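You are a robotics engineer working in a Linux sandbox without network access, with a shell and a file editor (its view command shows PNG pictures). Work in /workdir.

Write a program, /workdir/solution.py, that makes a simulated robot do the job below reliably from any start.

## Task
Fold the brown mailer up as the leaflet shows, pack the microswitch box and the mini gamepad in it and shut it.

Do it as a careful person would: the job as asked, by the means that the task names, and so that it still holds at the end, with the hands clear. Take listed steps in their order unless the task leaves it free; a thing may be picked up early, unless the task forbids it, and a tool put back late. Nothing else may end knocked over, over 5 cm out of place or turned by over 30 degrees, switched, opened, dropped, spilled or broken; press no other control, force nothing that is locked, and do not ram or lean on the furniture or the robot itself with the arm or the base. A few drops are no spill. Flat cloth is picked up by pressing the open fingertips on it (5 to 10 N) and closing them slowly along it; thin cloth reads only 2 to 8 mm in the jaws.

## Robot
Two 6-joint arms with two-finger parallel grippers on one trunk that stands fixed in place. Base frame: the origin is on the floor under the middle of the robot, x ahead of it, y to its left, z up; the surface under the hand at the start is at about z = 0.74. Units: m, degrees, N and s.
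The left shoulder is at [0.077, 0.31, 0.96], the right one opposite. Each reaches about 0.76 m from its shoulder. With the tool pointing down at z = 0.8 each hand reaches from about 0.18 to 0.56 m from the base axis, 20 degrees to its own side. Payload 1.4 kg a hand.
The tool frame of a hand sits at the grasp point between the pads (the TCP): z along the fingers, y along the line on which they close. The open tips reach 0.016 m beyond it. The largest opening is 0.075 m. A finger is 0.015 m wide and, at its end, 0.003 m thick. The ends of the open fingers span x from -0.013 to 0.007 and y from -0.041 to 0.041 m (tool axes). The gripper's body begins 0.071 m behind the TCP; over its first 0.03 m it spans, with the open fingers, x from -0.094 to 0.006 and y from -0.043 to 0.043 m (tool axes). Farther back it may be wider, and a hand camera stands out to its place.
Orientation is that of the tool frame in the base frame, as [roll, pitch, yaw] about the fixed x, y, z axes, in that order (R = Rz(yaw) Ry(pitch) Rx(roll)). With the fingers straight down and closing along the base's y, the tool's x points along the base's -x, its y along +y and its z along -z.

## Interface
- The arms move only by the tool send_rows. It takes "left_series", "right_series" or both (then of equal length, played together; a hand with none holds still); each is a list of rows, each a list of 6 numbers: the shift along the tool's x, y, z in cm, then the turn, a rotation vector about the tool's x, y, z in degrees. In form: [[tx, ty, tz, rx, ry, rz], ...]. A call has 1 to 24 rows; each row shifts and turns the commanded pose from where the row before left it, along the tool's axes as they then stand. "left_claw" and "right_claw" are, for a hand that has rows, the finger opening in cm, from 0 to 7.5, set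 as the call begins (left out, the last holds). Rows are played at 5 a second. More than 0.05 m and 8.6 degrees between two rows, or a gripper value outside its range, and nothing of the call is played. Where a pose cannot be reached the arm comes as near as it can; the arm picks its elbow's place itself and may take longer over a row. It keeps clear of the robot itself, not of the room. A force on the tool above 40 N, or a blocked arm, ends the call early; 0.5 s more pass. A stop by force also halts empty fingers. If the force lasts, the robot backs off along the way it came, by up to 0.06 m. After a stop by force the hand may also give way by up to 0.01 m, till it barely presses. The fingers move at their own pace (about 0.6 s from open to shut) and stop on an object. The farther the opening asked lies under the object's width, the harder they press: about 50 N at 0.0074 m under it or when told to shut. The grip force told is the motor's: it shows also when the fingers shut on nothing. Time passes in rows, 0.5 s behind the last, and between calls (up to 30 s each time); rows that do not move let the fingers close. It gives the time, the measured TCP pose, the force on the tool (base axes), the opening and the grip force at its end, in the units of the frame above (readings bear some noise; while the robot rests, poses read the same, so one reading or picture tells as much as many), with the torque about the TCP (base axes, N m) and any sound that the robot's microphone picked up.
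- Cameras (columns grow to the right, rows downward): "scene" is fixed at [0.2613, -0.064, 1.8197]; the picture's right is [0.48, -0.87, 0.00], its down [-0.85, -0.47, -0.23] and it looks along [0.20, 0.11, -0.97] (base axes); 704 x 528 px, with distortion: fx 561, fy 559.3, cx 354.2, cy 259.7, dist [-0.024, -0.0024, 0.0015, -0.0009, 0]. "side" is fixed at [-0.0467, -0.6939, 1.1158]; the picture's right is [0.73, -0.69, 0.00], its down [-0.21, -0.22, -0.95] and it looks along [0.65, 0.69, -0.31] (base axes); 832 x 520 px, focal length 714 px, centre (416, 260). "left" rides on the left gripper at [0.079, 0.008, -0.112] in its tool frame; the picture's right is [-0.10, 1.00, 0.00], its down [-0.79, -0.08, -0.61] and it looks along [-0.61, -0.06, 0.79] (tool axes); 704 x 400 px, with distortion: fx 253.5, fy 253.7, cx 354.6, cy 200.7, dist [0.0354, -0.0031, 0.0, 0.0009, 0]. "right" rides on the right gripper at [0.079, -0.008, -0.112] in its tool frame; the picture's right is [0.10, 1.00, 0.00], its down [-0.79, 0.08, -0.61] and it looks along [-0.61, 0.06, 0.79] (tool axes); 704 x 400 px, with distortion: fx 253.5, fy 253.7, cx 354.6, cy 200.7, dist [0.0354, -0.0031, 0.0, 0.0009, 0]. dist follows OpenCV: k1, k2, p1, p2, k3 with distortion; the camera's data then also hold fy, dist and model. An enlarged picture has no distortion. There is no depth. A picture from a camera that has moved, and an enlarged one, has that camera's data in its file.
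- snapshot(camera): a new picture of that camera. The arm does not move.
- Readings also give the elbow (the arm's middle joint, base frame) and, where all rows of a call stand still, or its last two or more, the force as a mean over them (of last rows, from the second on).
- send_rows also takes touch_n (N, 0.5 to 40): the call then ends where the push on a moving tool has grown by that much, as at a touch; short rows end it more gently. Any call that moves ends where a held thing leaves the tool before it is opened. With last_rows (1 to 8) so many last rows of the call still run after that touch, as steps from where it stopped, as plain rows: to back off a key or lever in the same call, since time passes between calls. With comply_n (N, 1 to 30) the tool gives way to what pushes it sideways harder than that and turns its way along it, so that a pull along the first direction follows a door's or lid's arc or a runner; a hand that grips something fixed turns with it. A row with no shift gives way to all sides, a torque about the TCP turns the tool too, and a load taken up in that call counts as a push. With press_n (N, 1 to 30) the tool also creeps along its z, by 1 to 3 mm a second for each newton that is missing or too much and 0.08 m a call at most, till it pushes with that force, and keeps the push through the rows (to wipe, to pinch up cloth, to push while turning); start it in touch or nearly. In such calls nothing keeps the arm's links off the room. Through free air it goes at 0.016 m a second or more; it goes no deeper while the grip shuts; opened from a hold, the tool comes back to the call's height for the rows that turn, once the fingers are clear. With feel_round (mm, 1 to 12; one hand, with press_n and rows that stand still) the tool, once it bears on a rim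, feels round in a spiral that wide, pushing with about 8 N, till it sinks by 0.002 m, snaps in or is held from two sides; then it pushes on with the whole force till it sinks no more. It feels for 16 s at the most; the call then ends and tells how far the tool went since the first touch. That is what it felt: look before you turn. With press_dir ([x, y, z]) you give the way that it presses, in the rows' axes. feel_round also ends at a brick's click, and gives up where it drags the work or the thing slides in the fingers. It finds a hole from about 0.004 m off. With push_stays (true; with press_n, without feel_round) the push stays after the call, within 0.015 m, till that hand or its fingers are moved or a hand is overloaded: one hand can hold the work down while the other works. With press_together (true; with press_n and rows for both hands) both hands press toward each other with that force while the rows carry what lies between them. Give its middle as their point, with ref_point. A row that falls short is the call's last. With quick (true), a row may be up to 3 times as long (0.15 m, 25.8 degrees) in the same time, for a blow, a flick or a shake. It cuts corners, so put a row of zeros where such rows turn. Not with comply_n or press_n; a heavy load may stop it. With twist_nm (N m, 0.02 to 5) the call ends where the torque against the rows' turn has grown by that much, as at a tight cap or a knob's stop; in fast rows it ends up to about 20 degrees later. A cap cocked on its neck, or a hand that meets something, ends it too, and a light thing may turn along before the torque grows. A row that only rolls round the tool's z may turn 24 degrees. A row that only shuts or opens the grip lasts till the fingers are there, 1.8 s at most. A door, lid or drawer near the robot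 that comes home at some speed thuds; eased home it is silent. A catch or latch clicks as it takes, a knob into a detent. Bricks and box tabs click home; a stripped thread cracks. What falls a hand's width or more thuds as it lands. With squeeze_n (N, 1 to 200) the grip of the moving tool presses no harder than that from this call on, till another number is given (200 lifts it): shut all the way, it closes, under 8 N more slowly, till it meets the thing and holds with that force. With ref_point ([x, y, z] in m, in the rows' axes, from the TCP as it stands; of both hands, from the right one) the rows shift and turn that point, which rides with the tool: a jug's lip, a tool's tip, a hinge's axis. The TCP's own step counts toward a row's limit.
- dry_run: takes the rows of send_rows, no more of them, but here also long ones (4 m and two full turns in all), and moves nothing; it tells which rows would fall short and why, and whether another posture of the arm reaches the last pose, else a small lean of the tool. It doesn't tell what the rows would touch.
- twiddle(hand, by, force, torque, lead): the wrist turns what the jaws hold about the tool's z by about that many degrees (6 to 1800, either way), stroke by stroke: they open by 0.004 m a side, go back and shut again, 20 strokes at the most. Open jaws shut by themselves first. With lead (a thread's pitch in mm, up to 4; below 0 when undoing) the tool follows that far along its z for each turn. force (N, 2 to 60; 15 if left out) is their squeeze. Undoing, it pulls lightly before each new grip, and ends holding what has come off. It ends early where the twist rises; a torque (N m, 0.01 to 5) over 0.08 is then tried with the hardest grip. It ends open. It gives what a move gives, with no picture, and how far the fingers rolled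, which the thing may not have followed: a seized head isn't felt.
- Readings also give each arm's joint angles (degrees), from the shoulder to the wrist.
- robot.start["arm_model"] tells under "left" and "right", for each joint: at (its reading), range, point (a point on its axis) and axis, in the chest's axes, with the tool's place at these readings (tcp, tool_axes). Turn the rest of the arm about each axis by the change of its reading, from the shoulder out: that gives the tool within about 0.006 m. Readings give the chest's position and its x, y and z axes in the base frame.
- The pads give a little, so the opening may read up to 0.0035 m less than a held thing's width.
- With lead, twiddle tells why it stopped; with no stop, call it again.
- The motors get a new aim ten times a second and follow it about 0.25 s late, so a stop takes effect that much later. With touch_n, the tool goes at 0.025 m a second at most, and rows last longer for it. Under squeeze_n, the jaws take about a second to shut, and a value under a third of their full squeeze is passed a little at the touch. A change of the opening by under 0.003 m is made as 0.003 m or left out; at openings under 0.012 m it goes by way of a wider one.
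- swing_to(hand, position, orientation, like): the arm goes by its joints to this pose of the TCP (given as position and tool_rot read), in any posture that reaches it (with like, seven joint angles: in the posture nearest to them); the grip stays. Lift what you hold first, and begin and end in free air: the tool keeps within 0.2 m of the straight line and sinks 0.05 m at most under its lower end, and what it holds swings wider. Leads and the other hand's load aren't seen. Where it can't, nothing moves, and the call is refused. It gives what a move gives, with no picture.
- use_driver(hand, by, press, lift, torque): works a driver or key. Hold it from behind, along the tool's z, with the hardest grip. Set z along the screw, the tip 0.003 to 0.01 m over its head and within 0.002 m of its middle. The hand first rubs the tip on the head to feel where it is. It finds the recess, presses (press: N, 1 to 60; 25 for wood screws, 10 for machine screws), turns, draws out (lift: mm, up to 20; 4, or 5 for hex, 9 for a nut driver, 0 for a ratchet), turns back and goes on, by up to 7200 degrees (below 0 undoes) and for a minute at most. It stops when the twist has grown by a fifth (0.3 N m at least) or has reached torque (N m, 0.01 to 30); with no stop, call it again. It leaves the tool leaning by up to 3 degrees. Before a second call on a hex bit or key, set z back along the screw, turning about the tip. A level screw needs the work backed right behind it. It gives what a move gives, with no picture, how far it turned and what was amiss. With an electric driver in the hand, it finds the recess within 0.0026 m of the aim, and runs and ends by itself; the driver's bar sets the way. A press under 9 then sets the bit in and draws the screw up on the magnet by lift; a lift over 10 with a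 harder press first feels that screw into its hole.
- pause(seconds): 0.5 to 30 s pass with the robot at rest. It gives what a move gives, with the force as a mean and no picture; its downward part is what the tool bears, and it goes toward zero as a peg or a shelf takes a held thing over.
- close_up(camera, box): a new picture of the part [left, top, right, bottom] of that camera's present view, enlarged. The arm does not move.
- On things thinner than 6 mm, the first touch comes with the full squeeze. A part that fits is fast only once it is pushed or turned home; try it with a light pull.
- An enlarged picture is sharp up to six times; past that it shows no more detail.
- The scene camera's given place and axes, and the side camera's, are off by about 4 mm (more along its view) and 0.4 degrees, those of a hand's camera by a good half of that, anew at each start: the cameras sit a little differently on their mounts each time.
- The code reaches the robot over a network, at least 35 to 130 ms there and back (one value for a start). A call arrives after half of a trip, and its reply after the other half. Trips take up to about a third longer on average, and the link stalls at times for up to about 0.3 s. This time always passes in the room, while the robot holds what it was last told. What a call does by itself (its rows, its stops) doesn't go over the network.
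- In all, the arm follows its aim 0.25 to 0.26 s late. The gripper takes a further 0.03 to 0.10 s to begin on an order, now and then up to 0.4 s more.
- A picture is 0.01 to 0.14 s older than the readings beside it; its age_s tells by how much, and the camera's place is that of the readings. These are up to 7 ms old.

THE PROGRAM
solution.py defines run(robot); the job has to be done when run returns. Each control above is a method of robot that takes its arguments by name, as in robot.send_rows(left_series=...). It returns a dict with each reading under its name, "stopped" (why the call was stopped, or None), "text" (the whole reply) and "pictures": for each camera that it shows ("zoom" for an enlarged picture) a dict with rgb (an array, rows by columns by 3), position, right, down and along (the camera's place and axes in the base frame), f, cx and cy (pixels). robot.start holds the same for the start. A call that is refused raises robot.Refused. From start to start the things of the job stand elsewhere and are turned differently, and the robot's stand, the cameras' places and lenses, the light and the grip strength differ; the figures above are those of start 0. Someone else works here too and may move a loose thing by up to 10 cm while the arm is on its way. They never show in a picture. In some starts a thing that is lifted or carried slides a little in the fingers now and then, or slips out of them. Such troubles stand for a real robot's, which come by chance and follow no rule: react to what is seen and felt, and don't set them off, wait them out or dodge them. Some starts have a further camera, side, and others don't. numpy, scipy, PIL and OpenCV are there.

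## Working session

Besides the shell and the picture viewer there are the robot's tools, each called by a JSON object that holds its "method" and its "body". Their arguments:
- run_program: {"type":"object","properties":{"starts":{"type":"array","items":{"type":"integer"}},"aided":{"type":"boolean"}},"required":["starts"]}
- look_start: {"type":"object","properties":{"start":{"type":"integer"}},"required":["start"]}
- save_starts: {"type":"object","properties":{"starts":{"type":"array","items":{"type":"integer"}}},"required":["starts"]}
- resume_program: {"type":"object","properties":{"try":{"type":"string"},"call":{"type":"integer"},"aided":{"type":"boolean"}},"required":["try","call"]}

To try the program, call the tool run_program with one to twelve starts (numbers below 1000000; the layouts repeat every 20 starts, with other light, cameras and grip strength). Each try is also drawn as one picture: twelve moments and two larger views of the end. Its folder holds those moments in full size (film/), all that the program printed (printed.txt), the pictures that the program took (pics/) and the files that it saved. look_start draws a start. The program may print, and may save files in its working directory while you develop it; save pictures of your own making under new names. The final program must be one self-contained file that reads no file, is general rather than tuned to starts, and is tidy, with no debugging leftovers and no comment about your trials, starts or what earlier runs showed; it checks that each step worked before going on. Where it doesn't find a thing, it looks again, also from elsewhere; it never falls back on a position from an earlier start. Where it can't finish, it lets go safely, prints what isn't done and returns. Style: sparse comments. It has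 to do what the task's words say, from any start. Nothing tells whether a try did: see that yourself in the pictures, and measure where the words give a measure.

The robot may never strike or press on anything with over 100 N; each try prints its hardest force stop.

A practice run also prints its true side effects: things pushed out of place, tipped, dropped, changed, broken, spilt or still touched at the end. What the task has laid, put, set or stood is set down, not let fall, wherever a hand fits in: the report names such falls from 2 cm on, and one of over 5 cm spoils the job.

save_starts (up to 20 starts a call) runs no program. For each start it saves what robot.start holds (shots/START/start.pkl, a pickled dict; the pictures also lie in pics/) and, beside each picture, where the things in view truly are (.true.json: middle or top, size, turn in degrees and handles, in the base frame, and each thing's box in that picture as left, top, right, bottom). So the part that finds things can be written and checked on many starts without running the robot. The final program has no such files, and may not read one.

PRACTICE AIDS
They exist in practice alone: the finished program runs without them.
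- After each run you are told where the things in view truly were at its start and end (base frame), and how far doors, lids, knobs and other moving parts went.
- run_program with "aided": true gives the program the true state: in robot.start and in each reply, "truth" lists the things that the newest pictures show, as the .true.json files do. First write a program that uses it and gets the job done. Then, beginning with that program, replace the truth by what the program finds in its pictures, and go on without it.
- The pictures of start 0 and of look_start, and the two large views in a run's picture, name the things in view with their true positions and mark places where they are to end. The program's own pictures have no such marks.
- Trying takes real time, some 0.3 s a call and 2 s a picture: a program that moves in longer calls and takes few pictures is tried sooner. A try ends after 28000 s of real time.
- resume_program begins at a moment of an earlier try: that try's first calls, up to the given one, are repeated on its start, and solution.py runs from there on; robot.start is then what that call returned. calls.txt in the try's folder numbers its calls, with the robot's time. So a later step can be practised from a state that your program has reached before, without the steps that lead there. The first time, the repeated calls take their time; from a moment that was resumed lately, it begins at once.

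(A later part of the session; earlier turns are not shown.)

```bash
cd /workdir && cat prog/3_vision.py prog/4_hands.py
```

```text
Thing = namedtuple('Thing', 'name size')
SWITCH, PAD = Thing('microswitch box', (84, 52, 17)), Thing('mini gamepad', (110, 48, 17))


def overhead(cam, image, height):
    points = plan_points(height)
    return sample(image, cam.project(points)) * cam.sees(points)


def match(layers):
    """The pose at which each layer's outlines stand out best from a band around them in its map, and the score."""
    corners = np.concatenate([outline for _, outlines in layers for outline in outlines])
    radius = np.linalg.norm(corners, axis=1).max() / CELL
    half, band = int(1.2 * radius) + 2, np.ones((2 * int(radius / 9) + 3,) * 2, 'u1')

    def best(yaw):
        response = 1
        for plan, outlines in layers:
            mask = np.zeros((2 * half + 1,) * 2, 'u1')
            for outline in outlines:
                cells = outline @ about_z(yaw)[:2, :2].T / CELL + half
                cv2.fillPoly(mask, [np.round(cells[:, ::-1] * 16).astype('i4')], 1, shift=4)
            around = cv2.dilate(mask, band) - mask
            kernel = mask / mask.sum() - around / around.sum()
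            response = response * cv2.filter2D(plan, -1, kernel.astype('f4'), borderType=cv2.BORDER_CONSTANT).clip(0)
        i, j = np.unravel_index(response.argmax(), response.shape)
        return response[i, j] ** (1 / len(layers)), PLAN_X[i], PLAN_Y[j], yaw

    rough = max(best(yaw) for yaw in range(-180, 180, 12))
    score, *pose = max(best(rough[3] + step) for step in np.arange(-7.5, 8, 1.5))
    return score, np.array(pose)


def spot_blank(cam):
    return match([(overhead(cam, cam.card, 3), [panel.outline for panel in PANELS.values()])])


def spot_thing(cam, thing, floor=0):
    top = floor + thing.size[2]
    if thing is PAD:
        footprint = np.minimum(overhead(cam, cam.yellow, floor), overhead(cam, cam.yellow, top))
        return match([(footprint, [np.array(mirrored([(41, -24), (55, 0), (41, 24)]))]),
                      (overhead(cam, -cam.yellow, top), [np.array(arc(-34, 0, 11, range(30, 360, 60)))])])
    stripe, label = ([np.array(mirrored([(42, a), (42, b)]))] for a, b in ((7, 26), (-26, 7)))
    return match([(overhead(cam, cam.blue, top), stripe), (overhead(cam, ramp(cam.light, -.2, .4), top), label)])


def bare_table(cams):
    """A map of where any of these pictures shows bare table."""
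    return np.max([overhead(cam, (1 - cam.dark) * (1 - cam.blue) * ramp(cam.brown, .09, .05), 0) for cam in cams], 0) > .5


def table_edge(cams, pose):
    beside = (overhead(cams[0], silhouette(cams[0], pose, {}), 0) == 0) & (abs(PLAN_Y) < 480)
    share = (bare_table(cams) & beside).sum(1) / beside.sum(1)
    return PLAN_X[(share < .45) & (PLAN_X < 350)].max(initial=PLAN_X[0])


def rim_points(gap=4):
    """Points along both edges of every panel's rim, the outward direction there, and the panel's number."""
    rows = []
    for number, panel in enumerate(PANELS.values()):
        corners = panel.outline[::1 if cv2.contourArea(panel.outline, True) > 0 else -1].astype(float)
        for a, b in zip(corners, np.roll(corners, -1, 0)):
            n, (u, v) = int(np.linalg.norm(b - a) / gap), unit(b - a)
            rows += [(*(a + (k + .5) / n * (b - a)), z, v, -u, 0, number) for k in range(n) for z in (0, 3)]
    rows = np.array(rows)
    return rows[:, :3], rows[:, 3:6], rows[:, 6].astype(int)


def panel_masks():
    masks = np.zeros((len(PANELS), 1100, 1100), 'u1')
    for mask, panel in zip(masks, PANELS.values()):
        cv2.fillPoly(mask, [np.round(2 * panel.outline + 550).astype('i4')], 1)
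    return masks > 0


RIM, OUTWARD, OWNER = rim_points()
MASKS = panel_masks()


def panel_frames(pose, angles):
    frames = fold(angles)
    turns, shifts = (np.array(part) for part in zip(*(frames[name] for name in PANELS)))
    return about_z(pose[2]) @ turns, placed(pose, shifts)


def folded(frames, flat, owner):
    return np.einsum('nij,nj->ni', frames[0][owner], flat) + frames[1][owner]


def cast(eye, points, frames):
    """For rays from the eye through these points: whether card lies before the point, and whether behind it."""
    before, behind = np.zeros((2, len(points)), bool)
    for mask, R, t in zip(MASKS, *frames):
        start, ray = (eye - t) @ R, (points - eye) @ R
        for face in (0, 3):
            u = (face - start[2]) / (ray[:, 2] + 1e-9)
            column, row = np.clip(2 * (start[:2] + u[:, None] * ray[:, :2]) + 550.5, 0, 1099).astype(int).T
            hit = mask[row, column] & (u > 0)
            before, behind = before | hit & (u < 1), behind | hit & (u > 1)
    return before, behind


class Edges:
    """The rim points that one picture should show, and the evidence for an edge at each step across them."""
    REACH = 30

    def __init__(self, cam, pose, angles):
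        frames = panel_frames(pose, angles)
        points = folded(frames, RIM + .8 * OUTWARD + (RIM - 1.5) * [0, 0, .2], OWNER)
        hidden, backed = cast(cam.position, points, frames)
        self.cam, self.index = cam, np.flatnonzero(cam.sees(points) & ~hidden)
        flat, out, self.owner = RIM[self.index], OUTWARD[self.index], OWNER[self.index]
        self.uv, along, outward = (cam.project(folded(frames, flat + step, self.owner))
                                   for step in (0, np.cross([0, 0, 1], out), out + (flat - 1.5) * [0, 0, .2]))
        scale = np.maximum(cam.focal[0] / cam.depth(points[self.index]), .8)[:, None]
        normal = unit(along - self.uv) @ [[0, -1], [1, 0]]
        normal *= np.sign(np.sum((outward - self.uv) * normal, 1))[:, None]
        self.across = normal / scale
        self.weight = np.minimum(np.linalg.norm(along - self.uv, axis=1) / scale[:, 0], 1) * cam.trust
        line = self.uv[:, None] + np.arange(-self.REACH - 3, self.REACH + 4)[:, None] * (normal * scale)[:, None]
        self.edge, self.misfit = self.evidence(line, backed[self.index, None])

    def evidence(self, line, backed):
        if not len(line):
            return np.zeros((2, 0, 2 * self.REACH + 1), 'f4')
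        card, dark, light = (sample(image, line) for image in (self.cam.card, self.cam.dark, self.cam.light))
        dark = np.maximum(dark, ((line < 1) | (line > self.cam.size - 2)).any(2))

        def at(image, k):
            return image[:, 3 + k:image.shape[1] - 3 + k]

        inside, clear = at(card, -3), 1 - np.maximum(at(dark, 3), at(dark, -3))
        outline = np.maximum(at(card, -1) - at(card, 1) + inside - at(card, 3), 0) / 2
        step = abs(at(light, 1) - at(light, -1))
        shade = np.maximum(inside, at(card, 3) * backed) * step / (step + .12)
        edge = clear * np.where(backed, .7 * shade, .75 * outline + .35 * shade)
        misfit = .4 * (1 - inside - at(dark, -3)) + .15 * ~backed * at(card, 3)
        return edge.astype('f4'), misfit.astype('f4')

    def shifts(self, cam, pose, angles):
        uv = cam.project(folded(panel_frames(pose, angles), RIM[self.index], self.owner))
        return np.sum((uv - self.uv) * self.across, 1)

    def scores(self, shifts, blur, weight=1):
        """The total evidence for each row of shifts."""
        if not len(self.index):
            return np.zeros(len(shifts))
        size = 2 * int(blur) + 1
        peaks = cv2.GaussianBlur(cv2.dilate(self.edge, np.ones((1, size))), (2 * size + 1, 1), blur * .7)
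        table = (peaks - .7 * peaks.mean(1, keepdims=True) - self.misfit) * (self.weight * weight)[:, None]
        steps = np.clip(shifts + self.REACH + .5, 0, 2 * self.REACH).astype(int)
        return table[np.arange(len(table)), steps].sum(1)

    def nearest(self, width):
        """The offset of the edge near each point, and how sure it is."""
        offsets = np.arange(-self.REACH, self.REACH + 1)
        votes = self.edge ** 3 * np.exp(-.5 * (offsets / width) ** 2)
        total = votes.sum(1) + 1e-6
        return votes @ offsets / total, self.weight * total / (total + .15)


class Fit:
    """The mailer's pose and some of its hinge angles, fitted to the edges in several pictures."""

    def __init__(self, cams, pose, angles, spreads):
        """`spreads` names the hinges to fit, and tells how far each is likely to be from its angle in `angles`."""
        self.cams, self.angles, self.hinges = cams, angles, list(spreads)
        self.spread = np.array([12, 12, 6, *spreads.values()])
        self.state = self.expected = np.array([*pose, *(angles.get(name, 0) for name in spreads)], float)
        unsure = {None: False}
        for name, panel in PANELS.items():
            unsure[name] = name in spreads or unsure[panel.parent]
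        self.steady = np.array([.15 if unsure[name] else 1 for name in PANELS])

    def model(self, state):
        return state[:3], {**self.angles, **dict(zip(self.hinges, state[3:]))}

    def edges(self, state):
        """Each picture's edges, and their shift for a unit change of each value."""
        for cam in self.cams:
            edges = Edges(cam, *self.model(state))
            yield edges, np.array([edges.shifts(cam, *self.model(state + step)) for step in np.eye(len(state))])

    def search(self, starts, steps, blur, weights=np.ones(len(PANELS))):
        """Go to the best of these small steps away from any of the starts."""
        found = []
        for start in starts:
            score = sum(edges.scores(steps @ slopes, blur * edges.cam.slack, weights[edges.owner])
                        for edges, slopes in self.edges(start))
            score = score - 2 * np.log1p(((start + steps - self.expected) / self.spread) ** 2).sum(1)
            found.append((score.max(), *(start + steps[score.argmax()])))
        self.state = np.array(max(found)[1:])

    def place(self, reach, weights=np.ones(len(PANELS)), offsets=(ZERO,), count=13):
        grid = np.stack(np.meshgrid(*[np.linspace(-reach, reach, count)] * 3), -1).reshape(-1, 3) * [1, 1, .45]
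        axes = np.eye(len(self.state))[:3]
        self.search(self.state + offsets @ axes, grid @ axes, max(1, 1.7 * reach / count), weights)

    def swing(self, reach):
        for k, axis in enumerate(np.eye(len(self.state))[3:], 3):
            offsets = [offset for offset in range(-reach, reach + 1, 14)
                       if offset == 0 or -15 < self.state[k] + offset < 130 and abs(offset) < 6 * self.spread[k]]
            self.search(self.state + np.outer(offsets, axis), np.outer(np.arange(-7, 7.1, .5), axis), 1.3)

    def polish(self, width):
        """One joint step for all values, in which each picture's camera may be a little off."""
        n = len(self.state)
        pull = 1 / (self.spread ** 2 + (self.expected - self.state) ** 2)
        matrix, vector, errors = np.diag(pull + .02), pull * (self.expected - self.state), []
        for edges, slopes in self.edges(self.state):
            cam, model = edges.cam, self.model(self.state)
            loose = np.repeat([.6, .2 if cam.name in HANDS else .04], 3) * cam.slack ** 1.5
            J = np.vstack([slopes, [edges.shifts(cam.nudged(step), *model) for step in np.diag(loose)]])
            offset, weight = edges.nearest(width * (1 + cam.slack) / 2)
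            H, g = (J * weight / 6) @ J.T, (J * weight / 6) @ offset - np.r_[np.zeros(n), cam.strayed]
            inverse = np.linalg.inv(H[n:, n:] + np.eye(6))
            matrix += H[:n, :n] - H[:n, n:] @ inverse @ H[n:, :n]
            vector += g[:n] - H[:n, n:] @ inverse @ g[n:]
            errors.append((cam, loose, inverse, H[n:, :n], g[n:]))
        step = np.linalg.solve(matrix, vector)
        self.state, self.cams = self.state + step, []
        for cam, loose, inverse, H, g in errors:
            error = inverse @ (g - H @ step)
            self.cams.append(cam.nudged(error * loose))
            self.cams[-1].strayed = cam.strayed + error

    def solve(self, offsets=(ZERO,)):
        """How well the best fit lies on the edges, its pose and its angles."""
        self.place(22, self.steady if len(offsets) == 1 else self.steady ** .3, offsets, 13 if len(offsets) == 1 else 9)
        self.place(7, self.steady)
        self.swing(98)
        self.place(7)
        self.swing(0)
        for width in (3, 2.5, 2, 1.5, 1.5):
            self.polish(width)
        views = [Edges(cam, *self.model(self.state)) for cam in self.cams]
        score = sum(edges.scores(np.zeros((1, len(edges.index))), 1.5)[0] for edges in views)
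        return score / (sum(edges.weight.sum() for edges in views) + 60), *self.model(self.state)


def measure(cams, pose, angles, spreads, loaded):
    """Fit the mailer near `pose`, and if that fits badly, much farther around. `loaded` hands bend under their load."""
    for cam in cams:
        cam.slack, cam.trust = (3, .3) if cam.name in loaded else (1.7, .7) if cam.name in HANDS else (1, 1)
        cam.strayed = np.zeros(6)
    best = Fit(cams, pose, angles, spreads).solve()
    if best[0] < .22 and not loaded:
        around = [(x, y, yaw) for x in range(-88, 89, 44) for y in range(-88, 89, 44) for yaw in (-20, 0, 20)]
        best = max(best, Fit(cams, pose, angles, spreads).solve(around), key=lambda fit: fit[0])
    return best


def silhouette(cam, pose, angles):
    mask, frames = np.zeros(cam.size[::-1], 'u1'), fold(angles)
    for name, panel in PANELS.items():
        R, t = frames[name]
        rim = np.linspace(panel.outline, np.roll(panel.outline, -1, 0), 4, False, axis=1).reshape(-1, 2)
        for z in (0, 1.5, 3):
            points = placed(pose, np.c_[rim, np.full(len(rim), z)] @ R.T + t)
            points = points[cam.depth(points) > 20]
            if len(points) > 2:
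                cv2.fillPoly(mask, [(cam.project(points) * 16).astype('i4')], 1, shift=4)
    return mask


def flat_outline(cam, pose):
    """Points on the flat blank's outline: place, pixel and outward direction in the picture."""
    mask = silhouette(cam, pose, {}).astype('f4')
    flat, out = RIM[::2] + [0, 0, 1.5], OUTWARD[::2]

    def pixel(points):
        return cam.project(placed(pose, points))

    uv = pixel(flat)
    normal = unit(pixel(flat + np.cross([0, 0, .5], out)) - uv) @ [[0, -1], [1, 0]]
    normal *= np.sign(np.sum((pixel(flat + .5 * out) - uv) * normal, 1))[:, None]
    flat = flat + [0, 0, 1.5] * np.sign(np.sum((pixel(flat + [0, 0, 1]) - uv) * normal, 1))[:, None]
    uv, points = pixel(flat), placed(pose, flat)
    ok = cam.sees(points) & (sample(mask, uv[:, None] + np.array([[2.5], [4], [6]]) * normal[:, None]).max(1) < .3)
    return points[ok], uv[ok], normal[ok]


def brown_step(cam, uv, normal, reach):
    """How far along each normal the card gives way to a bright background, and where it does."""
    s = np.arange(-reach - 3, reach + 3.1, .5)
    line = uv[:, None] + s[:, None] * normal[:, None]
    c, dark = sample(cam.brown, line), sample(cam.dark, line)
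    g = (c[:, :-12] + c[:, 2:-10] + c[:, 4:-8] - c[:, 8:-4] - c[:, 10:-2] - c[:, 12:]) / 3
    g = g * (dark[:, 12:] < .5) * (c[:, :-12] > .08)
    k = np.clip((g * (1 - .3 * (s[6:-6] / reach) ** 2)).argmax(1), 1, g.shape[1] - 2)
    a, b, d = (g[np.arange(len(k)), k + i] for i in (-1, 0, 1))
    return s[6:-6][k] + .5 * np.clip(.5 * (a - d) / np.minimum(a - 2 * b + d, -1e-6), -1, 1), b > .06


def resect(cam, pose):
    """The camera's pose as the flat blank's outline tells it, or None."""
    x = np.zeros(6)
    for reach in (25, 20, 14, 10, 6, 4, 3, 3):
        points, uv, normal = flat_outline(cam.nudged(x), pose)
        if len(uv) < 100:
            return None
        step, ok = brown_step(cam, uv, normal, reach)
        if ok.sum() < 60:
            return None

        def miss(x):
            across = np.sum((cam.nudged(x).project(points) - uv) * normal, 1) - step
            return np.r_[across[ok], x / np.repeat([10, 4], 3) * reach * .3]

        fit = least_squares(miss, x, loss='cauchy', f_scale=reach * .15)
        x = fit.x
    return cam.nudged(x) if ok.sum() > 100 and np.median(abs(fit.fun)) < .6 else None


def calibrate(rig, views, pose):
    """Fit the errors of both arms and the scene camera to views of the flat blank; returns the blank's pose."""
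    Q, origin = about_z(pose[2]), placed(pose, ZERO)
    seen = [(view, (cam.position - origin) @ Q, Q.T @ cam.axes)
            for view, cam in ((view, resect(rig.corrected(view), pose)) for view in views) if cam]
    spreads = {'left': Arm.SPREAD, 'right': Arm.SPREAD, 'scene': np.repeat([4, .4], 3)}

    def parts(u):
        shift, *errors = np.split(u, [3, 21, 39])
        return pose + shift * [10, 10, 1], {name: e * spread for e, (name, spread) in zip(errors, spreads.items())}

    def miss(u):
        at, errors = parts(u)
        Q, out = about_z(at[2]), []
        for view, p, R in seen:
            cam = rig.corrected(view, errors[view.name])
            shift, spin = cam.position - placed(at, p), turn_of(cam.axes @ (Q @ R).T)
            if view.name in HANDS:
                out += [shift / .7, spin / .14]
            else:
                out += [(shift - np.cross(np.radians(spin), Q @ p)) / [.5, .5, 3], spin / [.5, .5, .1]]
        return np.concatenate(out + [u[3:]] + [rig.arms[h].home_miss(errors[h]) / 2 for h in HANDS])

    while True:
        names = [view.name for view, _, _ in seen]
        if 'scene' not in names or min(map(names.count, HANDS)) < 3:
            raise Failed('the cameras did not see the blank well enough')
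        fit = least_squares(miss, np.zeros(45), loss='soft_l1', f_scale=2)
        misses = np.linalg.norm(fit.fun[:6 * len(seen)].reshape(-1, 6), axis=1)
        if misses.max() < 6.5:
            break
        del seen[misses.argmax()]
    pose, errors = parts(fit.x)
    log('calib',len(seen),len(views),pose,misses)
    rig.scene_error = errors['scene']
    for hand in HANDS:
        rig.arms[hand].error = errors[hand]
    return pose
LOOKOUTS = (300, 360, 960), (380, 250, 1000), (260, 470, 1000)
SURE = .47


class Hands:
    """Both hands at work on the mailer, whose pose and hinge angles are kept up to date."""

    def __init__(self, robot):
        self.rig = Rig(robot)
        self.pose, self.angles = None, {}
        self.bias = dict.fromkeys(HANDS, ZERO)
        self.holder = self.hold = self.anchor = None
        self.loaded = set()

    measure = staticmethod(measure)

    def angle(self, name):
        return self.angles.get(name, 0)

    def command(self, hand, touch, pose=None):
        pose = self.pose if pose is None else pose
        Q = about_z(pose[2])
        point = placed(pose, touch.point + self.bias[hand])
        return self.rig.arms[hand].command(point, Q @ touch.R, Q @ touch.force, touch.at)

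    def tip(self, hand, at=TIP):
        return (self.rig.tip(hand, at) - placed(self.pose, ZERO)) @ about_z(self.pose[2])

    def together(self, ways, step=8, trim=0, **options):
        """Follow each hand's touches. With `trim`, that share of the last miss is made up for in later moves."""
        self.rig.move({h: [self.command(h, touch) for touch in way] for h, way in ways.items()}, step, **options)
        self.follow()
        for hand, way in ways.items():
            bias = self.bias[hand] + trim * (way[-1].point - self.tip(hand, way[-1].at))
            self.bias[hand] = bias * min(1, 25 / (np.linalg.norm(bias) + 1e-9))
            (self.loaded.add if way[-1].force.any() else self.loaded.discard)(hand)

    def go(self, hand, *way, step=8, claw=None, trim=0):
        self.together({hand: way}, step, trim, claws=None if claw is None else {hand: claw})

    def fly(self, hand, *way, step=30, claw=None):
        self.bias[hand] = ZERO
        self.go(hand, *way, step=step, claw=claw)

    def rest(self, *hands):
        """Hover beside the mailer, out of the scene camera's way, with the hand's camera on it."""
        square, z = [*self.pose[:2], SQUARE], 200 if self.angle('lid') > 25 else 135
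        self.bias.update(dict.fromkeys(hands, ZERO))
        self.loaded -= set(hands)
        self.rig.move({h: [self.command(h, Touch((SIDE[h] * 225, -50, z), tool(SIDE[h] * 90, SIDE[h] * 90, 35)), square)]
                       for h in hands})

    def station(self, hands, x=300, y=360, z=960):
        self.rig.move({h: [self.rig.arms[h].command(np.array([x, -SIDE[h] * y, z]), DOWN)] for h in hands},
                      claws=dict.fromkeys(hands, 75))

    def press(self, hand, spot, R, force, high):
        """Pin the flat card to the table under a fingertip."""
        touch = Touch((*spot, 4), R)
        self.fly(hand, touch.beside(0, 0, high), touch.beside(0, 0, 8), claw=0)
        self.go(hand, touch.pushing(0, 0, -6), step=4)
        touch = Touch(self.tip(hand), R)
        self.together({hand: [touch.pushing(*force)]}, 5, swing=3)
        return touch

    def attach(self, hand, R):
        """From now on the mailer goes where this hand takes it."""
        self.holder, self.hold = hand, Touch(self.tip(hand), R)
        self.bias[hand] = ZERO
        foot, (p, R) = self.hold.point * [1, 1, 0], self.rig.pose(hand)
        self.anchor = foot, R.T @ (placed(self.pose, foot) - p), self.pose[2] - bearing(R[:, 1])

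    def follow(self):
        if self.holder:
            (p, R), (foot, at, yaw) = self.rig.pose(self.holder), self.anchor
            yaw = wrap(yaw + bearing(R[:, 1]))
            self.pose = np.array([*(p + R @ at - about_z(yaw) @ foot)[:2], yaw])

    def bear_down(self, force, step=6):
        self.go(self.holder, self.hold.pushing(0, 0, -force), step=step)

    def let_go(self):
        hand, hold, self.holder = self.holder, self.hold, None
        self.go(hand, hold, step=12)
        self.rig.grip(hand, 30)
        self.fly(hand, hold.beside(0, -10, 55), hold.beside(SIDE[hand] * 110, -20, 85), step=20)
        self.rest(hand)

    def look(self, *hinges):
        """Measure the mailer's pose and these hinge angles."""
        cams = [self.rig.picture('scene', placed(self.pose, (0, 40, 40)), 560)] + [self.rig.picture(h) for h in HANDS]
        spreads = {'back': 3} if self.angle('back') > 45 > self.angle('left outer') else {}
        spreads.update(dict.fromkeys(hinges, 18))
        loaded = self.loaded | {self.holder} - {None}
        quality, pose, angles = self.measure(cams, self.pose, self.angles, spreads, loaded)
        if quality < (.02 if loaded else .1):
            raise Failed('the mailer does not look as it should')
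        self.pose, self.angles = pose, angles
        if self.holder:
            self.attach(self.holder, self.hold.R)
        return cams

    def find(self, thing):
        """Where a thing lies on the table, seen from several places if need be."""
        for lookout in (None, *LOOKOUTS):
            if lookout:
                self.station([h for h in HANDS if h != self.holder], *lookout)
            for name in ('scene', *HANDS):
                score, pose = spot_thing(self.rig.picture(name), thing)
                if score > SURE:
                    return pose
        raise Failed(f'the {thing.name} is not to be seen')

    def back_off(self):
        """After a move that went wrong, draw back the hands that do not hold the mailer."""
        if self.holder and not self.pinching(self.holder):
            self.holder = None
        for hand in HANDS:
            self.rig.settle(hand)
        for hand in [hand for hand in HANDS[::-1] if hand != self.holder]:
            here = Touch(self.tip(hand), about_z(self.pose[2]).T @ self.rig.pose(hand)[1])
            away = here.beside(*(-45 * here.R[:, 2]))
            way = [away, here.beside(0, 0, 45), away.beside(SIDE[hand] * 50, 0, 25)]
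            self.rig.grip(hand, min(self.rig.width(hand) + 12, 75), squeeze_n=200)
            if abs(here.point[0]) < 200 or here.point[2] < 60:
                self.bias[hand] = ZERO
                for options in (way[:2], way[2:]):
                    for touch in [touch for touch in options if self.rig.can(hand, self.command(hand, touch))][:1]:
                        self.fly(hand, touch, step=15)
            try:
                self.rest(hand)
            except Failed:
                self.rig.settle(hand)
        if self.holder:
            self.bear_down(13)

    def pinching(self, hand):
        return .8 < self.rig.width(hand) < 7

    def pinch(self, hand):
        self.rig.grip(hand, 0, squeeze_n=200)
        if not self.pinching(hand):
            raise Failed(f'the {hand} hand missed the card')

    def insist(self, done, step, *args, hinges=(), tries=3):
        """Repeat a step until `done` holds; after a mishap, back off and look at these hinges first."""
        reason = 'the card would not go where it should'
        for _ in range(tries):
            if done():
                return
            try:
                step(*args)
            except Failed as mishap:
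                reason = str(mishap)
                log('MISHAP',mishap,[(f.name,f.lineno) for f in traceback.extract_tb(sys.exc_info()[2])][1:4])
                self.back_off()
                self.look(*hinges)
        if not done():
            raise Failed(reason)

    def bring(self, hinge, least, step, *args, also=(), tries=3):
        self.insist(lambda: self.angle(hinge) >= least, step, *args, hinges=(*also, hinge), tries=tries)
```

```bash
cd /workdir && sed -n 1,400p prog/5_job.py
```

```text
FRONT, REAR = np.array([0, -1, 0]), np.array([0, 1, 0])
GRASPS = [about_z(flip) @ turn([roll, pitch, 0]) @ DOWN for flip in (0, 180) for roll in (0, -7, 7) for pitch in (0, -20, 20)]
FRONT_EDGE = Touch((36, -118, 0), tool(90, 0, 10), ZERO, jaw(tool(90, 0, 10), 30, FRONT))


def swing(x, R, at, angle, radius, inward=0, onward=0, z=0):
    """A touch on the base and front wall while they are tipped up about the back crease."""
    c, s = polar(angle)
    force = np.array([0, inward * c + onward * s, onward * c - inward * s])
    return Touch(np.array([x, BACK - radius * c, z + radius * s]), R, force, at)


def under_edge(angle, *force):
    R = tool(90, 79, 30)
    return swing(38, R, jaw(R, 9, REAR, 0, 3), angle, 162, *force)


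class Job(Hands):
    def __init__(self, robot):
        super().__init__(robot)
        self.edge, self.sides, self.cleared, self.packed = None, {}, set(), set()

    def find_blank(self):
        for lookout in LOOKOUTS:
            self.station(HANDS, *lookout)
            for name in ('scene', *HANDS):
                score, pose = spot_blank(self.rig.picture(name))
                if score > .6:
                    return pose
        raise Failed('the mailer is not to be seen')

    def survey(self):
        """Find the flat blank, and calibrate arms and cameras on its outline."""
        rig, pose = self.rig, self.find_blank()
        views = [rig.raw_picture('scene', placed(pose, (0, 70, 0)), 520)]
        for x, y, z, heading, toward, lean in ((325, 230, 884, 30, 0, 0), (305, 190, 866, 10, 45, 30),
                                               (385, 260, 847, 50, 90, 35), (445, 280, 885, 100, 90, 15),
                                               (425, 180, 865, 130, 20, 20)):
            rig.move({h: [rig.arms[h].command(np.array([x, -s * y, z]),
                                              about_z(SQUARE) @ tool(s * heading, s * toward, lean))] * 2
                      for h, s in SIDE.items()})
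            views += [rig.raw_picture(h) for h in HANDS]
        self.station(HANDS)
        self.pose = calibrate(rig, views, pose)

    def drag(self, goal):
        """Slide the blank toward `goal` under two fingertips, which trail their wrists so as not to jam."""
        rig = self.rig
        goal = np.array([*goal[:2], self.pose[2] + np.clip(wrap(goal[2] - self.pose[2]), -45, 45)])
        ahead = max(375, self.edge + 100) - (self.pose[0] + goal[0]) / 2
        raised = ['base'] if self.angle('base') > 3 else []
        row = 80 if raised else np.clip(80 * round(ahead / 80), -80, 80)
        spots = {h: np.array([s * 108, row, 4]) for h, s in SIDE.items()}
        ways = {h: unit(placed(goal, spot) - placed(self.pose, spot)) for h, spot in spots.items()}

        def reach(hand, point, force=ZERO):
            R = turn(np.cross(ways[hand], [0, 0, -13])) @ about_z(SQUARE) @ tool(SIDE[hand] * 40, SIDE[hand] * 90, 12)
            return rig.arms[hand].command(point, R, force)

        rig.move({h: [reach(h, placed(self.pose, spots[h] + [0, 0, z])) for z in (100, 12)] for h in HANDS},
                 claws=dict.fromkeys(HANDS, 0))
        rig.move({h: [reach(h, placed(self.pose, spots[h]), (0, 0, -7))] for h in HANDS}, 4)
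        self.loaded = set(HANDS)
        for _ in range(6):
            miss = goal - self.pose
            stop = self.pose + miss / max(1, *abs(miss) / (45, 45, 15))
            to = {h: placed(stop, self.tip(h)) for h in HANDS}
            log('   slip',*[self.tip(h)-spots[h] for h in HANDS])
            if (np.all(abs(miss) < (3, 8, 2.5)) or max((to[h] - rig.tip(h)) @ ways[h] for h in HANDS) < 2
                    or max(abs(self.tip(h) - spots[h]).max() for h in HANDS) > 20):
                break
            pull = {h: 3 * unit(to[h] - rig.tip(h)) for h in HANDS}
            for _ in range(4):
                rig.move({h: [reach(h, to[h], pull[h] - [0, 0, 7])] for h in HANDS}, 8)
                gaps = {h: (to[h] - rig.tip(h)) * [1, 1, 0] for h in HANDS}
                log('   tips',*gaps.values(),[rig.last[h+'_ft_force'] for h in HANDS])
                if max(gaps[h] @ ways[h] for h in HANDS) < 2:
                    break
                pull = {h: pull[h] + np.clip(.25 * gaps[h], -2, 2) for h in HANDS}
            self.pose = stop
            self.look()
        for z, step in ((0, 6), (90, 30)):
            rig.move({h: [reach(h, rig.tip(h) + [0, 0, z])] for h in HANDS}, step)
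        self.rest(*HANDS)
        self.look(*raised)

    def lift_edge(self, push):
        """Take the front edge up by the friction of one finger pad, which leaves the back crease a little bent."""
        edge, R, at = FRONT_EDGE, FRONT_EDGE.R, FRONT_EDGE.at
        self.fly('right', edge.beside(0, -2, 40), edge.beside(0, 0, 10))
        self.go('right', edge.pushing(0, 0, -3), step=4)
        z = self.tip('right', at)[2]
        self.go('right', edge.beside(0, 10, z).pushing(0, 5, -2), step=4)
        radius = BACK - self.tip('right', at)[1]
        self.go('right', *[swing(36, R, at, a, radius, push, onward, z)
                           for a, onward in ((0, -1), (10, 1.5), (20, 2.2), (28, 2.2), (36, 2.2))])
        self.angles.update(base=32, front=6)
        self.look('base')
        lifted = self.angle('base') > 18
        if lifted:
            self.go('right', *[swing(36, R, at, a, radius, inward, onward, z)
                               for a, inward, onward in ((30, 5, 1), (20, 2, 0), (20, -3, 0))], step=15)
        self.angles.update(base=6 * lifted, front=0)
        return lifted

    def tip_base(self, pushes):
        """Pin the back wall, and tip the base up until it stays clear of the table."""
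        self.lay_square()
        self.fly('right', FRONT_EDGE.beside(0, 0, 70), claw=30)
        pin = self.press('left', (-18, 100), tool(-90, -85, 38), (1, -2, -15), 66)
        if self.angle('base') > 4 or self.lift_edge(next(pushes)):
            start = self.angle('base')
            self.fly('right', under_edge(start + 16).beside(0, -18, 0), claw=0)
            self.fly('right', under_edge(start).beside(0, -8, 0), step=12)
            self.go('right', *[under_edge(a, 4.5, min(2.2, (a - start) / 10)) for a in np.linspace(start, 75, 7)], step=12)
            self.go('right', *[under_edge(a, 2, 1) for a in (65, 50, 40)], under_edge(35).beside(0, -40, 0), step=15)
            self.angles['base'] = 29
        self.rest('right')
        self.fly('left', pin, pin.beside(0, 0, 70), pin.beside(-150, -40, 130), step=20)
        self.rest('left')
        self.look('base')

    def crease_back(self):
        """Pin the lid and lay the base right over, so that the back crease comes to rest near square."""
        R, pin = tool(90, 60, 30), Touch((-40, 243, 4), tool(-90, -80, 38))
        edge, face = jaw(R, 9, REAR, 0, 3), jaw(R, 4, REAR)
        self.insist(lambda: self.command('left', pin.beside(0, 8, 35).pushing(0, -1, -12)).margin > 20,
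                    self.drag, (max(340, self.edge + 62), 0, SQUARE + 7), hinges=('base',), tries=4)
        self.fly('left', pin.beside(-110, -73, 126))
        pin = self.press('left', pin.point[:2], pin.R, (0, -1, -12), 35)
        start = self.angle('base') - 2.5
        self.fly('right', swing(45, R, edge, start, 162).beside(20, -20, 40), claw=0)
        self.go('right', swing(45, R, edge, start, 162).beside(0, -10, 0),
                *[swing(45, R, edge, a, 162, 3, a / 35) for a in (40, 50, 65, 80) if a > start], step=12)
        self.go('right', *[swing(45, R, face, a, r, 0, force) for a, r, force in
                           ((92, 146, 2.4), (105, 140, 2.4), (115, 122, 2.9), (124, 100, 3.5), (132, 88, 4))], step=12)
        self.go('right', *[swing(45, R, face, a, 88, -2, force) for a, force in ((138, 5), (143, 7))])
        self.rig.wait(8)
        clear = swing(45, R, face, 65, 150)
        self.go('right', *[swing(45, R, face, a, r, 0, force) for a, r, force in
                           ((135, 88, 4), (122, 105, 2), (110, 130, 1), (95, 146, .5), (80, 146, 0))],
                clear, clear.beside(60, -25, 20), step=15)
        self.fly('left', pin, pin.beside(0, 0, 30), pin.beside(-150, -70, 150), pin.beside(-200, -220, 170), step=20)
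        self.rest(*HANDS)
        self.angles['base'] = 80
        self.look('base')

    def stand_walls(self):
        """Pinch the front wall and bring the base down: the front wall folds up and the back wall rises.

        The blank is first drawn nearer, in case its far end has slid under something.
        """
        start, R = self.angle('base'), tool(-90, -90, 36)

        def grasp(radius, angle, beyond=0):
            Q = about_x(90 - angle)
            return Touch(swing(-40, R, TIP, angle, radius, z=1.5).point + Q @ [0, 0, beyond], Q @ R)

        def lowered(angle):
            Q = about_x((90 - start) * angle / start)
            return Touch(grasp(103, angle).point + Q @ [0, 0, 24] + FRONT * 30 * angle / start, Q @ R).pushing(0, 0, -6)

        self.fly('left', grasp(205, start).beside(-110, -10, 0), grasp(205, start), grasp(175, start), claw=45)
        self.fly('left', grasp(127, start), step=20)
        self.pinch('left')
        self.go('left', grasp(127, start).beside(0, -30, 0), *[lowered(a) for a in np.linspace(start, 0, 9)[1:]], step=10)
        self.angles.update(base=0, front=89, back=start - 11)
        self.attach('left', R)
        self.bear_down(13)
        self.look('back')

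    def slide(self, goal):
        """Slide the held mailer along the table."""
        start, touch = self.pose, self.hold.pushing(0, 0, -2)
        way = [self.command(self.holder, touch, start + u * (np.array(goal) - start)) for u in (0, .25, .5, .75, 1, 1)]
        self.rig.move({self.holder: way}, 15, 4)
        self.follow()

    def hold_front(self, hand):
        """Take the mailer by its front wall and keep that upright, then free the other hand."""
        s, lean = SIDE[hand], 0 if self.holder else max(0, 86 - self.angle('front'))
        upright = Touch((s * 40, -50, 34), tool(s * 90, s * 90, 36))
        touch = upright.leaning_out(-BACK, lean)
        self.fly(hand, *[upright.beside(s * x, 0, z).leaning_out(-BACK, lean) for x, z in ((50, 56), (20, 36))], touch, claw=35)
        self.pinch(hand)
        if lean > 5:
            self.go(hand, *[upright.leaning_out(-BACK, a).pushing(0, 0, -10) for a in np.linspace(lean, 0, 4)])
        self.go(hand, Touch(self.tip(hand), upright.R).pushing(0, 0, -13), step=6)
        if self.holder:
            self.let_go()
        self.attach(hand, upright.R)
        self.angles['front'] = 89
        self.look()

    def held_by(self, hand):
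        self.insist(lambda: self.holder == hand, self.hold_front, hand, hinges=('front',))

    def fold_flap(self, hand, name, touch, top, approach, leave, linger=0):
        """Push an ear or a wing round well past square, as the card springs about half way back."""
        self.held_by(OTHER[hand])
        s, start = SIDE[hand], self.angle(name)
        first = touch(start, 0)
        normal = fold({**self.angles, name: start})[name][0][:, 2]
        first = first.beside(*(-11 * normal))
        self.fly(hand, *[first.beside(s * x, y, z) for x, y, z in approach], first, claw=0)
        for angles in np.array_split(np.linspace(start, top, 9), 4):
            self.go(hand, *[touch(a, 1) for a in angles], trim=.3)
        if linger:
            self.go(hand, touch(top, 1.6))
            self.rig.wait(linger)
        self.fly(hand, *[touch(a, 0) for a in np.linspace(top - 20, .38 * top, 5)], step=15)
        self.fly(hand, *[touch(.38 * top, 0).beside(s * x, y, z) for x, y, z in leave])
        self.rest(hand)
        self.angles[name] = .54 * top
        self.look(name)

    def fold_back_ear(self, hand):
        s, name = SIDE[hand], f'{hand} back ear'
        table = ((0, -30, 60, 58, 40, self.angle('back')), (45, -30, 60, 58, 36, 86), (90, -15, 40, 52, 33, 86),
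                 (125, 0, 15, 50, 33, 78), (160, 0, 0, 55, 33, 64), (180, 0, 0, 55, 33, 58))

        def touch(angle, share):
            heading, toward, lean, radius, back = blend(table, angle)
            return contact(name, {'back': back, name: angle}, (s * (EAR_X + radius), BACK + 22),
                           tool(s * heading, s * toward, lean), 45 * share)

        self.fold_flap(hand, name, touch, 176, ((45, 0, 70), (35, 0, 5)), ((30, 0, 20), (60, -30, 70)))

    def fold_front_ear(self, hand):
        s, name = SIDE[hand], f'{hand} front ear'

        def touch(angle, share):
            R = about_x(np.interp(angle, (110, 170), (0, -18))) @ tool(s * 90, s * 90, 40)
            return contact(name, {'front': 90, name: angle}, (s * (EAR_X + 34), -BACK - 28), R, 45 * share)

        self.fold_flap(hand, name, touch, 172, ((20, 0, 70),), ((30, -10, 10), (80, 0, 40)))

    def draw_back_up(self, hand):
        """Pinch a back ear and turn it down, which stands the back wall up; it then springs back only a little."""
        s, name = SIDE[hand], f'{hand} back ear'
        ear = min(self.angle(name), 90)

        def touch(back):
            point = on(name, {'back': back, name: ear}, (s * (EAR_X + 24), BACK + 35))
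            return Touch(point, about_x(back - 90) @ about_z(s * (90 - ear)) @ tool(0, 0, 45))

        first = touch(self.angle('back'))
        self.fly(hand, first.beside(*(-85 * first.R[:, 2])), first.beside(*(-45 * first.R[:, 2])), claw=26)
        self.fly(hand, first, step=15)
        self.pinch(hand)
        self.go(hand, *[touch(a) for a in np.linspace(self.angle('back'), 101, 5)], step=6)
        self.rig.wait(10)
        self.rig.grip(hand, 18)

    def pinch_ears(self, hand):
        """Take both ears of one side in one grip, so that one hand keeps the front and back walls upright.

        The front wall is leaned out as far as the back wall sags; both rise as the grip goes down to the floor.
        """
        holder, y, extra = OTHER[hand], 6, 1.5
        self.held_by(holder)
        for least in (84.8, 84.4, 84, 84):
            self.draw_back_up(hand)
            self.look('back')
            seat, drop = Touch((SIDE[hand] * (EAR_X + 1), y, 7), tool(0, 0, 32)), 89 - self.angle('back') + extra
            hold = self.hold.pushing(0, 0, -10)
            self.go(holder, hold.leaning_out(-BACK, 1.1 * drop), step=6)
            self.go(hand, seat.beside(0, 0, 24), seat.beside(0, 0, 12), trim=.7)
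            self.go(hand, seat.beside(0, 0, -2).pushing(0, 0, -5), step=5)
            seat = seat.beside(0, 0, np.clip(self.tip(hand)[2] - 8, -4, 5))
            first = seat.leaning_out(BACK, drop)
            self.go(hand, first, trim=.7)
            self.go(hand, first, trim=.5)
            self.go(hand, first)
            self.pinch(hand)
            shares = (.75, .5, .25, 0, 0)
            self.together({hand: [seat.leaning_out(BACK, u * drop).pushing(0, 0, -14 * min(1, 1.5 - u)) for u in shares],
                           holder: [hold.leaning_out(-BACK, 1.1 * u * drop - 1) for u in shares]}, 6)
            self.go(holder, self.hold, step=12)
            self.rig.grip(holder, 30)
            self.angles.update(front=88, back=88)
            self.look('front', 'back')
            front, back = self.angle('front'), self.angle('back')
            if min(front, back) > least and back < 92:
                self.let_go()
                return self.attach(hand, seat.R)
            y, extra = (y - 2.5, extra) if front < 82 else (y + (back < 83) * 2, extra + np.clip(88.5 - back, -2, 1))
            self.pinch(holder)
            self.bear_down(10)
            self.go(hand, Touch(self.tip(hand), seat.R))
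            self.rig.grip(hand, 18)
            self.fly(hand, seat.beside(0, 0, 16), seat.beside(0, 0, 60), step=10)
            self.angles.update(front=89, back=78)
        raise Failed('the front and back walls could not be held upright')

    def roll(self, hand):
        """Raise a side wall and roll it over the ears, ending with the jaws astride it."""
        s, holder = SIDE[hand], self.holder
        outer, top, inner = (f'{hand} {name}' for name in ('outer', 'top', 'inner'))

        def leaning(aside, ahead):
            return turn([0, s * aside, 0]) @ tool(0, 0, ahead)

        def touch(raised, rolled, reach, aside, ahead, width, force, y=-12):
            t = contact(inner, {outer: raised, top: rolled / 2, inner: rolled / 2}, (s * (INNER_X + reach), y),
                        leaning(aside, ahead), 1, width, np.array([-s, 0, 0]))
            return t.pushing(*force * unit(t.force))

        low = Touch((s * 235, -30, 15), leaning(52, 0))
        self.fly(hand, low.beside(0, 0, 45), low, claw=0)
        self.go(holder, self.hold.pushing(0, 0, -4), self.hold.beside(0, 0, 42), step=10)
        self.go(hand, low.beside(-s * 38, 0, 0))
        self.go(hand, *[touch(a, 0, 44, 48, 0, 0, 1.5, -30) for a in (12, 20)])
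        self.go(holder, self.hold.pushing(0, 0, -4), self.hold.pushing(0, 0, -16), step=10)
        self.go(hand, *[touch(a, 0, 44, 48, a / 3, 0, 1.8, a / 4 - 30) for a in (25, 35, 45, 60)], step=10)
        self.angles.update({outer: 55, top: 8, inner: 7})
        self.look(outer)
        if self.angle(outer) < 30:
            self.angles.update({top: 0, inner: 0})
            raise Failed(f'the {hand} side wall slipped off the finger')
        self.go(hand, touch(68, 0, 28, 42, 24, 0, 2), touch(72, 0, 15, 35, 28, 0, 2), step=10)
        self.rig.grip(hand, 45)
        for stage in (((88, 8, 30, 33, 3), (90, 25, 34, 30, 4), (90, 45, 36, 25, 4)),
                      ((90, 70, 38, 22, 5), (90, 90, 38, 20, 5)), ((90, 105, 38, 15, 5), (90, 120, 38, 10, 5))):
            self.go(hand, *[touch(*row[:4], 30, 45, row[4]) for row in stage])
        wall = Touch((s * 85, -12, 22), leaning(0, 30))
        self.go(hand, *[wall.beside(-s * 17, 0, z).pushing(0, 0, -2) for z in (13, 0)])
        self.go(hand, *[wall.beside(-s * 10, 0, 0)] * 2, claw=30)

    def seat(self, hand):
        """Squeeze the rolled wall and tip the grip inward, so that the inner pad draws the tab down into its slot."""
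        s, clicks = SIDE[hand], self.rig.clicks
        wall = Touch((s * 85, -7, 30), tool(0, 0, 42), ZERO, np.array([0, 0, 5.]))
        self.go(hand, wall.beside(-s * 10, 0, 0))
        for push in (13, 18, 10):
            self.go(hand, *[wall.pushing(0, 0, -2)] * 3, step=4, claw=8)
            for tilt in (0, 5, 10, 13, 17):
                if tilt < 15 or self.rig.clicks == clicks:
                    tilted = Touch(self.tip(hand, wall.at), turn([0, -s * tilt, 0]) @ wall.R, ZERO, wall.at)
                    self.go(hand, tilted.pushing(0, 0, -push))
            self.go(hand, wall, step=12)
            self.go(hand, wall, wall, claw=30)
            if self.rig.clicks > clicks:
                break
        else:
            self.rig.grip(hand, 60)
        self.fly(hand, wall.beside(0, -12, 58), wall.beside(s * 95, -12, 78), step=20)
        self.rest(hand)
        rolled = {f'{hand} outer': 90, f'{hand} top': 81, f'{hand} inner': 98}
        self.angles.update(rolled)
        self.look(f'{hand} outer', 'back')
        if self.angle(f'{hand} outer') > 78:
            self.angles.update({**rolled, f'{hand} front ear': 90, f'{hand} back ear': 90})

    def pick(self, thing):
        """Grip a thing across its width, as upright as the arm's reach allows; returns the hand's turn and its tip's place."""
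        rig, pose, hand = self.rig, self.find(thing), self.sides[thing]

        def over(z, grasp):
            return rig.arms[hand].command(np.array([*pose[:2], TABLE + z]), about_z(pose[2]) @ grasp)

        for _ in range(3):
            grasp = max(GRASPS, key=lambda R: min(over(90, R).margin, 8 + over(90, R).margin / 20) - 150 * (1 + R[2, 2]))
            rig.move({hand: [over(110 if over(110, grasp).margin > 3 else 70, grasp)] * 2}, claws={hand: 75}, squeeze_n=200)
            score, seen = spot_thing(rig.picture(hand), thing)
            seen = seen if score > SURE else self.find(thing)
            step = np.r_[seen[:2] - pose[:2], wrap(seen[2] - pose[2], 180)]
            pose = pose + step
            if np.abs(step).max() < 15:
                break
        low = 4 + 30 * abs(grasp[2, 1]) + 6 * abs(grasp[2, 0])
        rig.move({hand: [over(40, grasp)]})
        rig.move({hand: [over(low, grasp)] * 2}, 12)
        if rig.tip(hand)[2] > TABLE + low + 7:
            raise Failed(f'the fingers came down on the {thing.name}')
        rig.grip(hand, 0, squeeze_n=20)
        rig.grip(hand, 0)
        self.check_grip(thing)
        return about_z(pose[2]) @ grasp, rig.tip(hand)

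    def holds(self, thing):
        return abs(self.rig.width(self.sides[thing]) - thing.size[1]) < 6

    def check_grip(self, thing):
        if not self.holds(thing):
            raise Failed(f'the {thing.name} is not in the hand')

    def set_down(self, thing, R, spot):
        """Leave a held thing on the table, with the fingertips at `spot`."""
        rig, hand = self.rig, self.sides[thing]
        here = rig.tip(hand)
        for point, step in ((here + [0, 0, 14], 8), ([*spot[:2], np.clip(here[2] + 14, TABLE, TABLE + 120)], 20),
                            (spot + [0, 0, 12], 20), (spot - [0, 0, 1], 6)):
            rig.move({hand: [rig.arms[hand].command(np.array(point), R)]}, step)
            self.check_grip(thing)
        rig.grip(hand, 75, squeeze_n=200)
        rig.move({hand: [rig.arms[hand].command(spot + [0, 0, 70], R)]})
        self.station([hand])

    def put_aside(self, thing, clearance):
```

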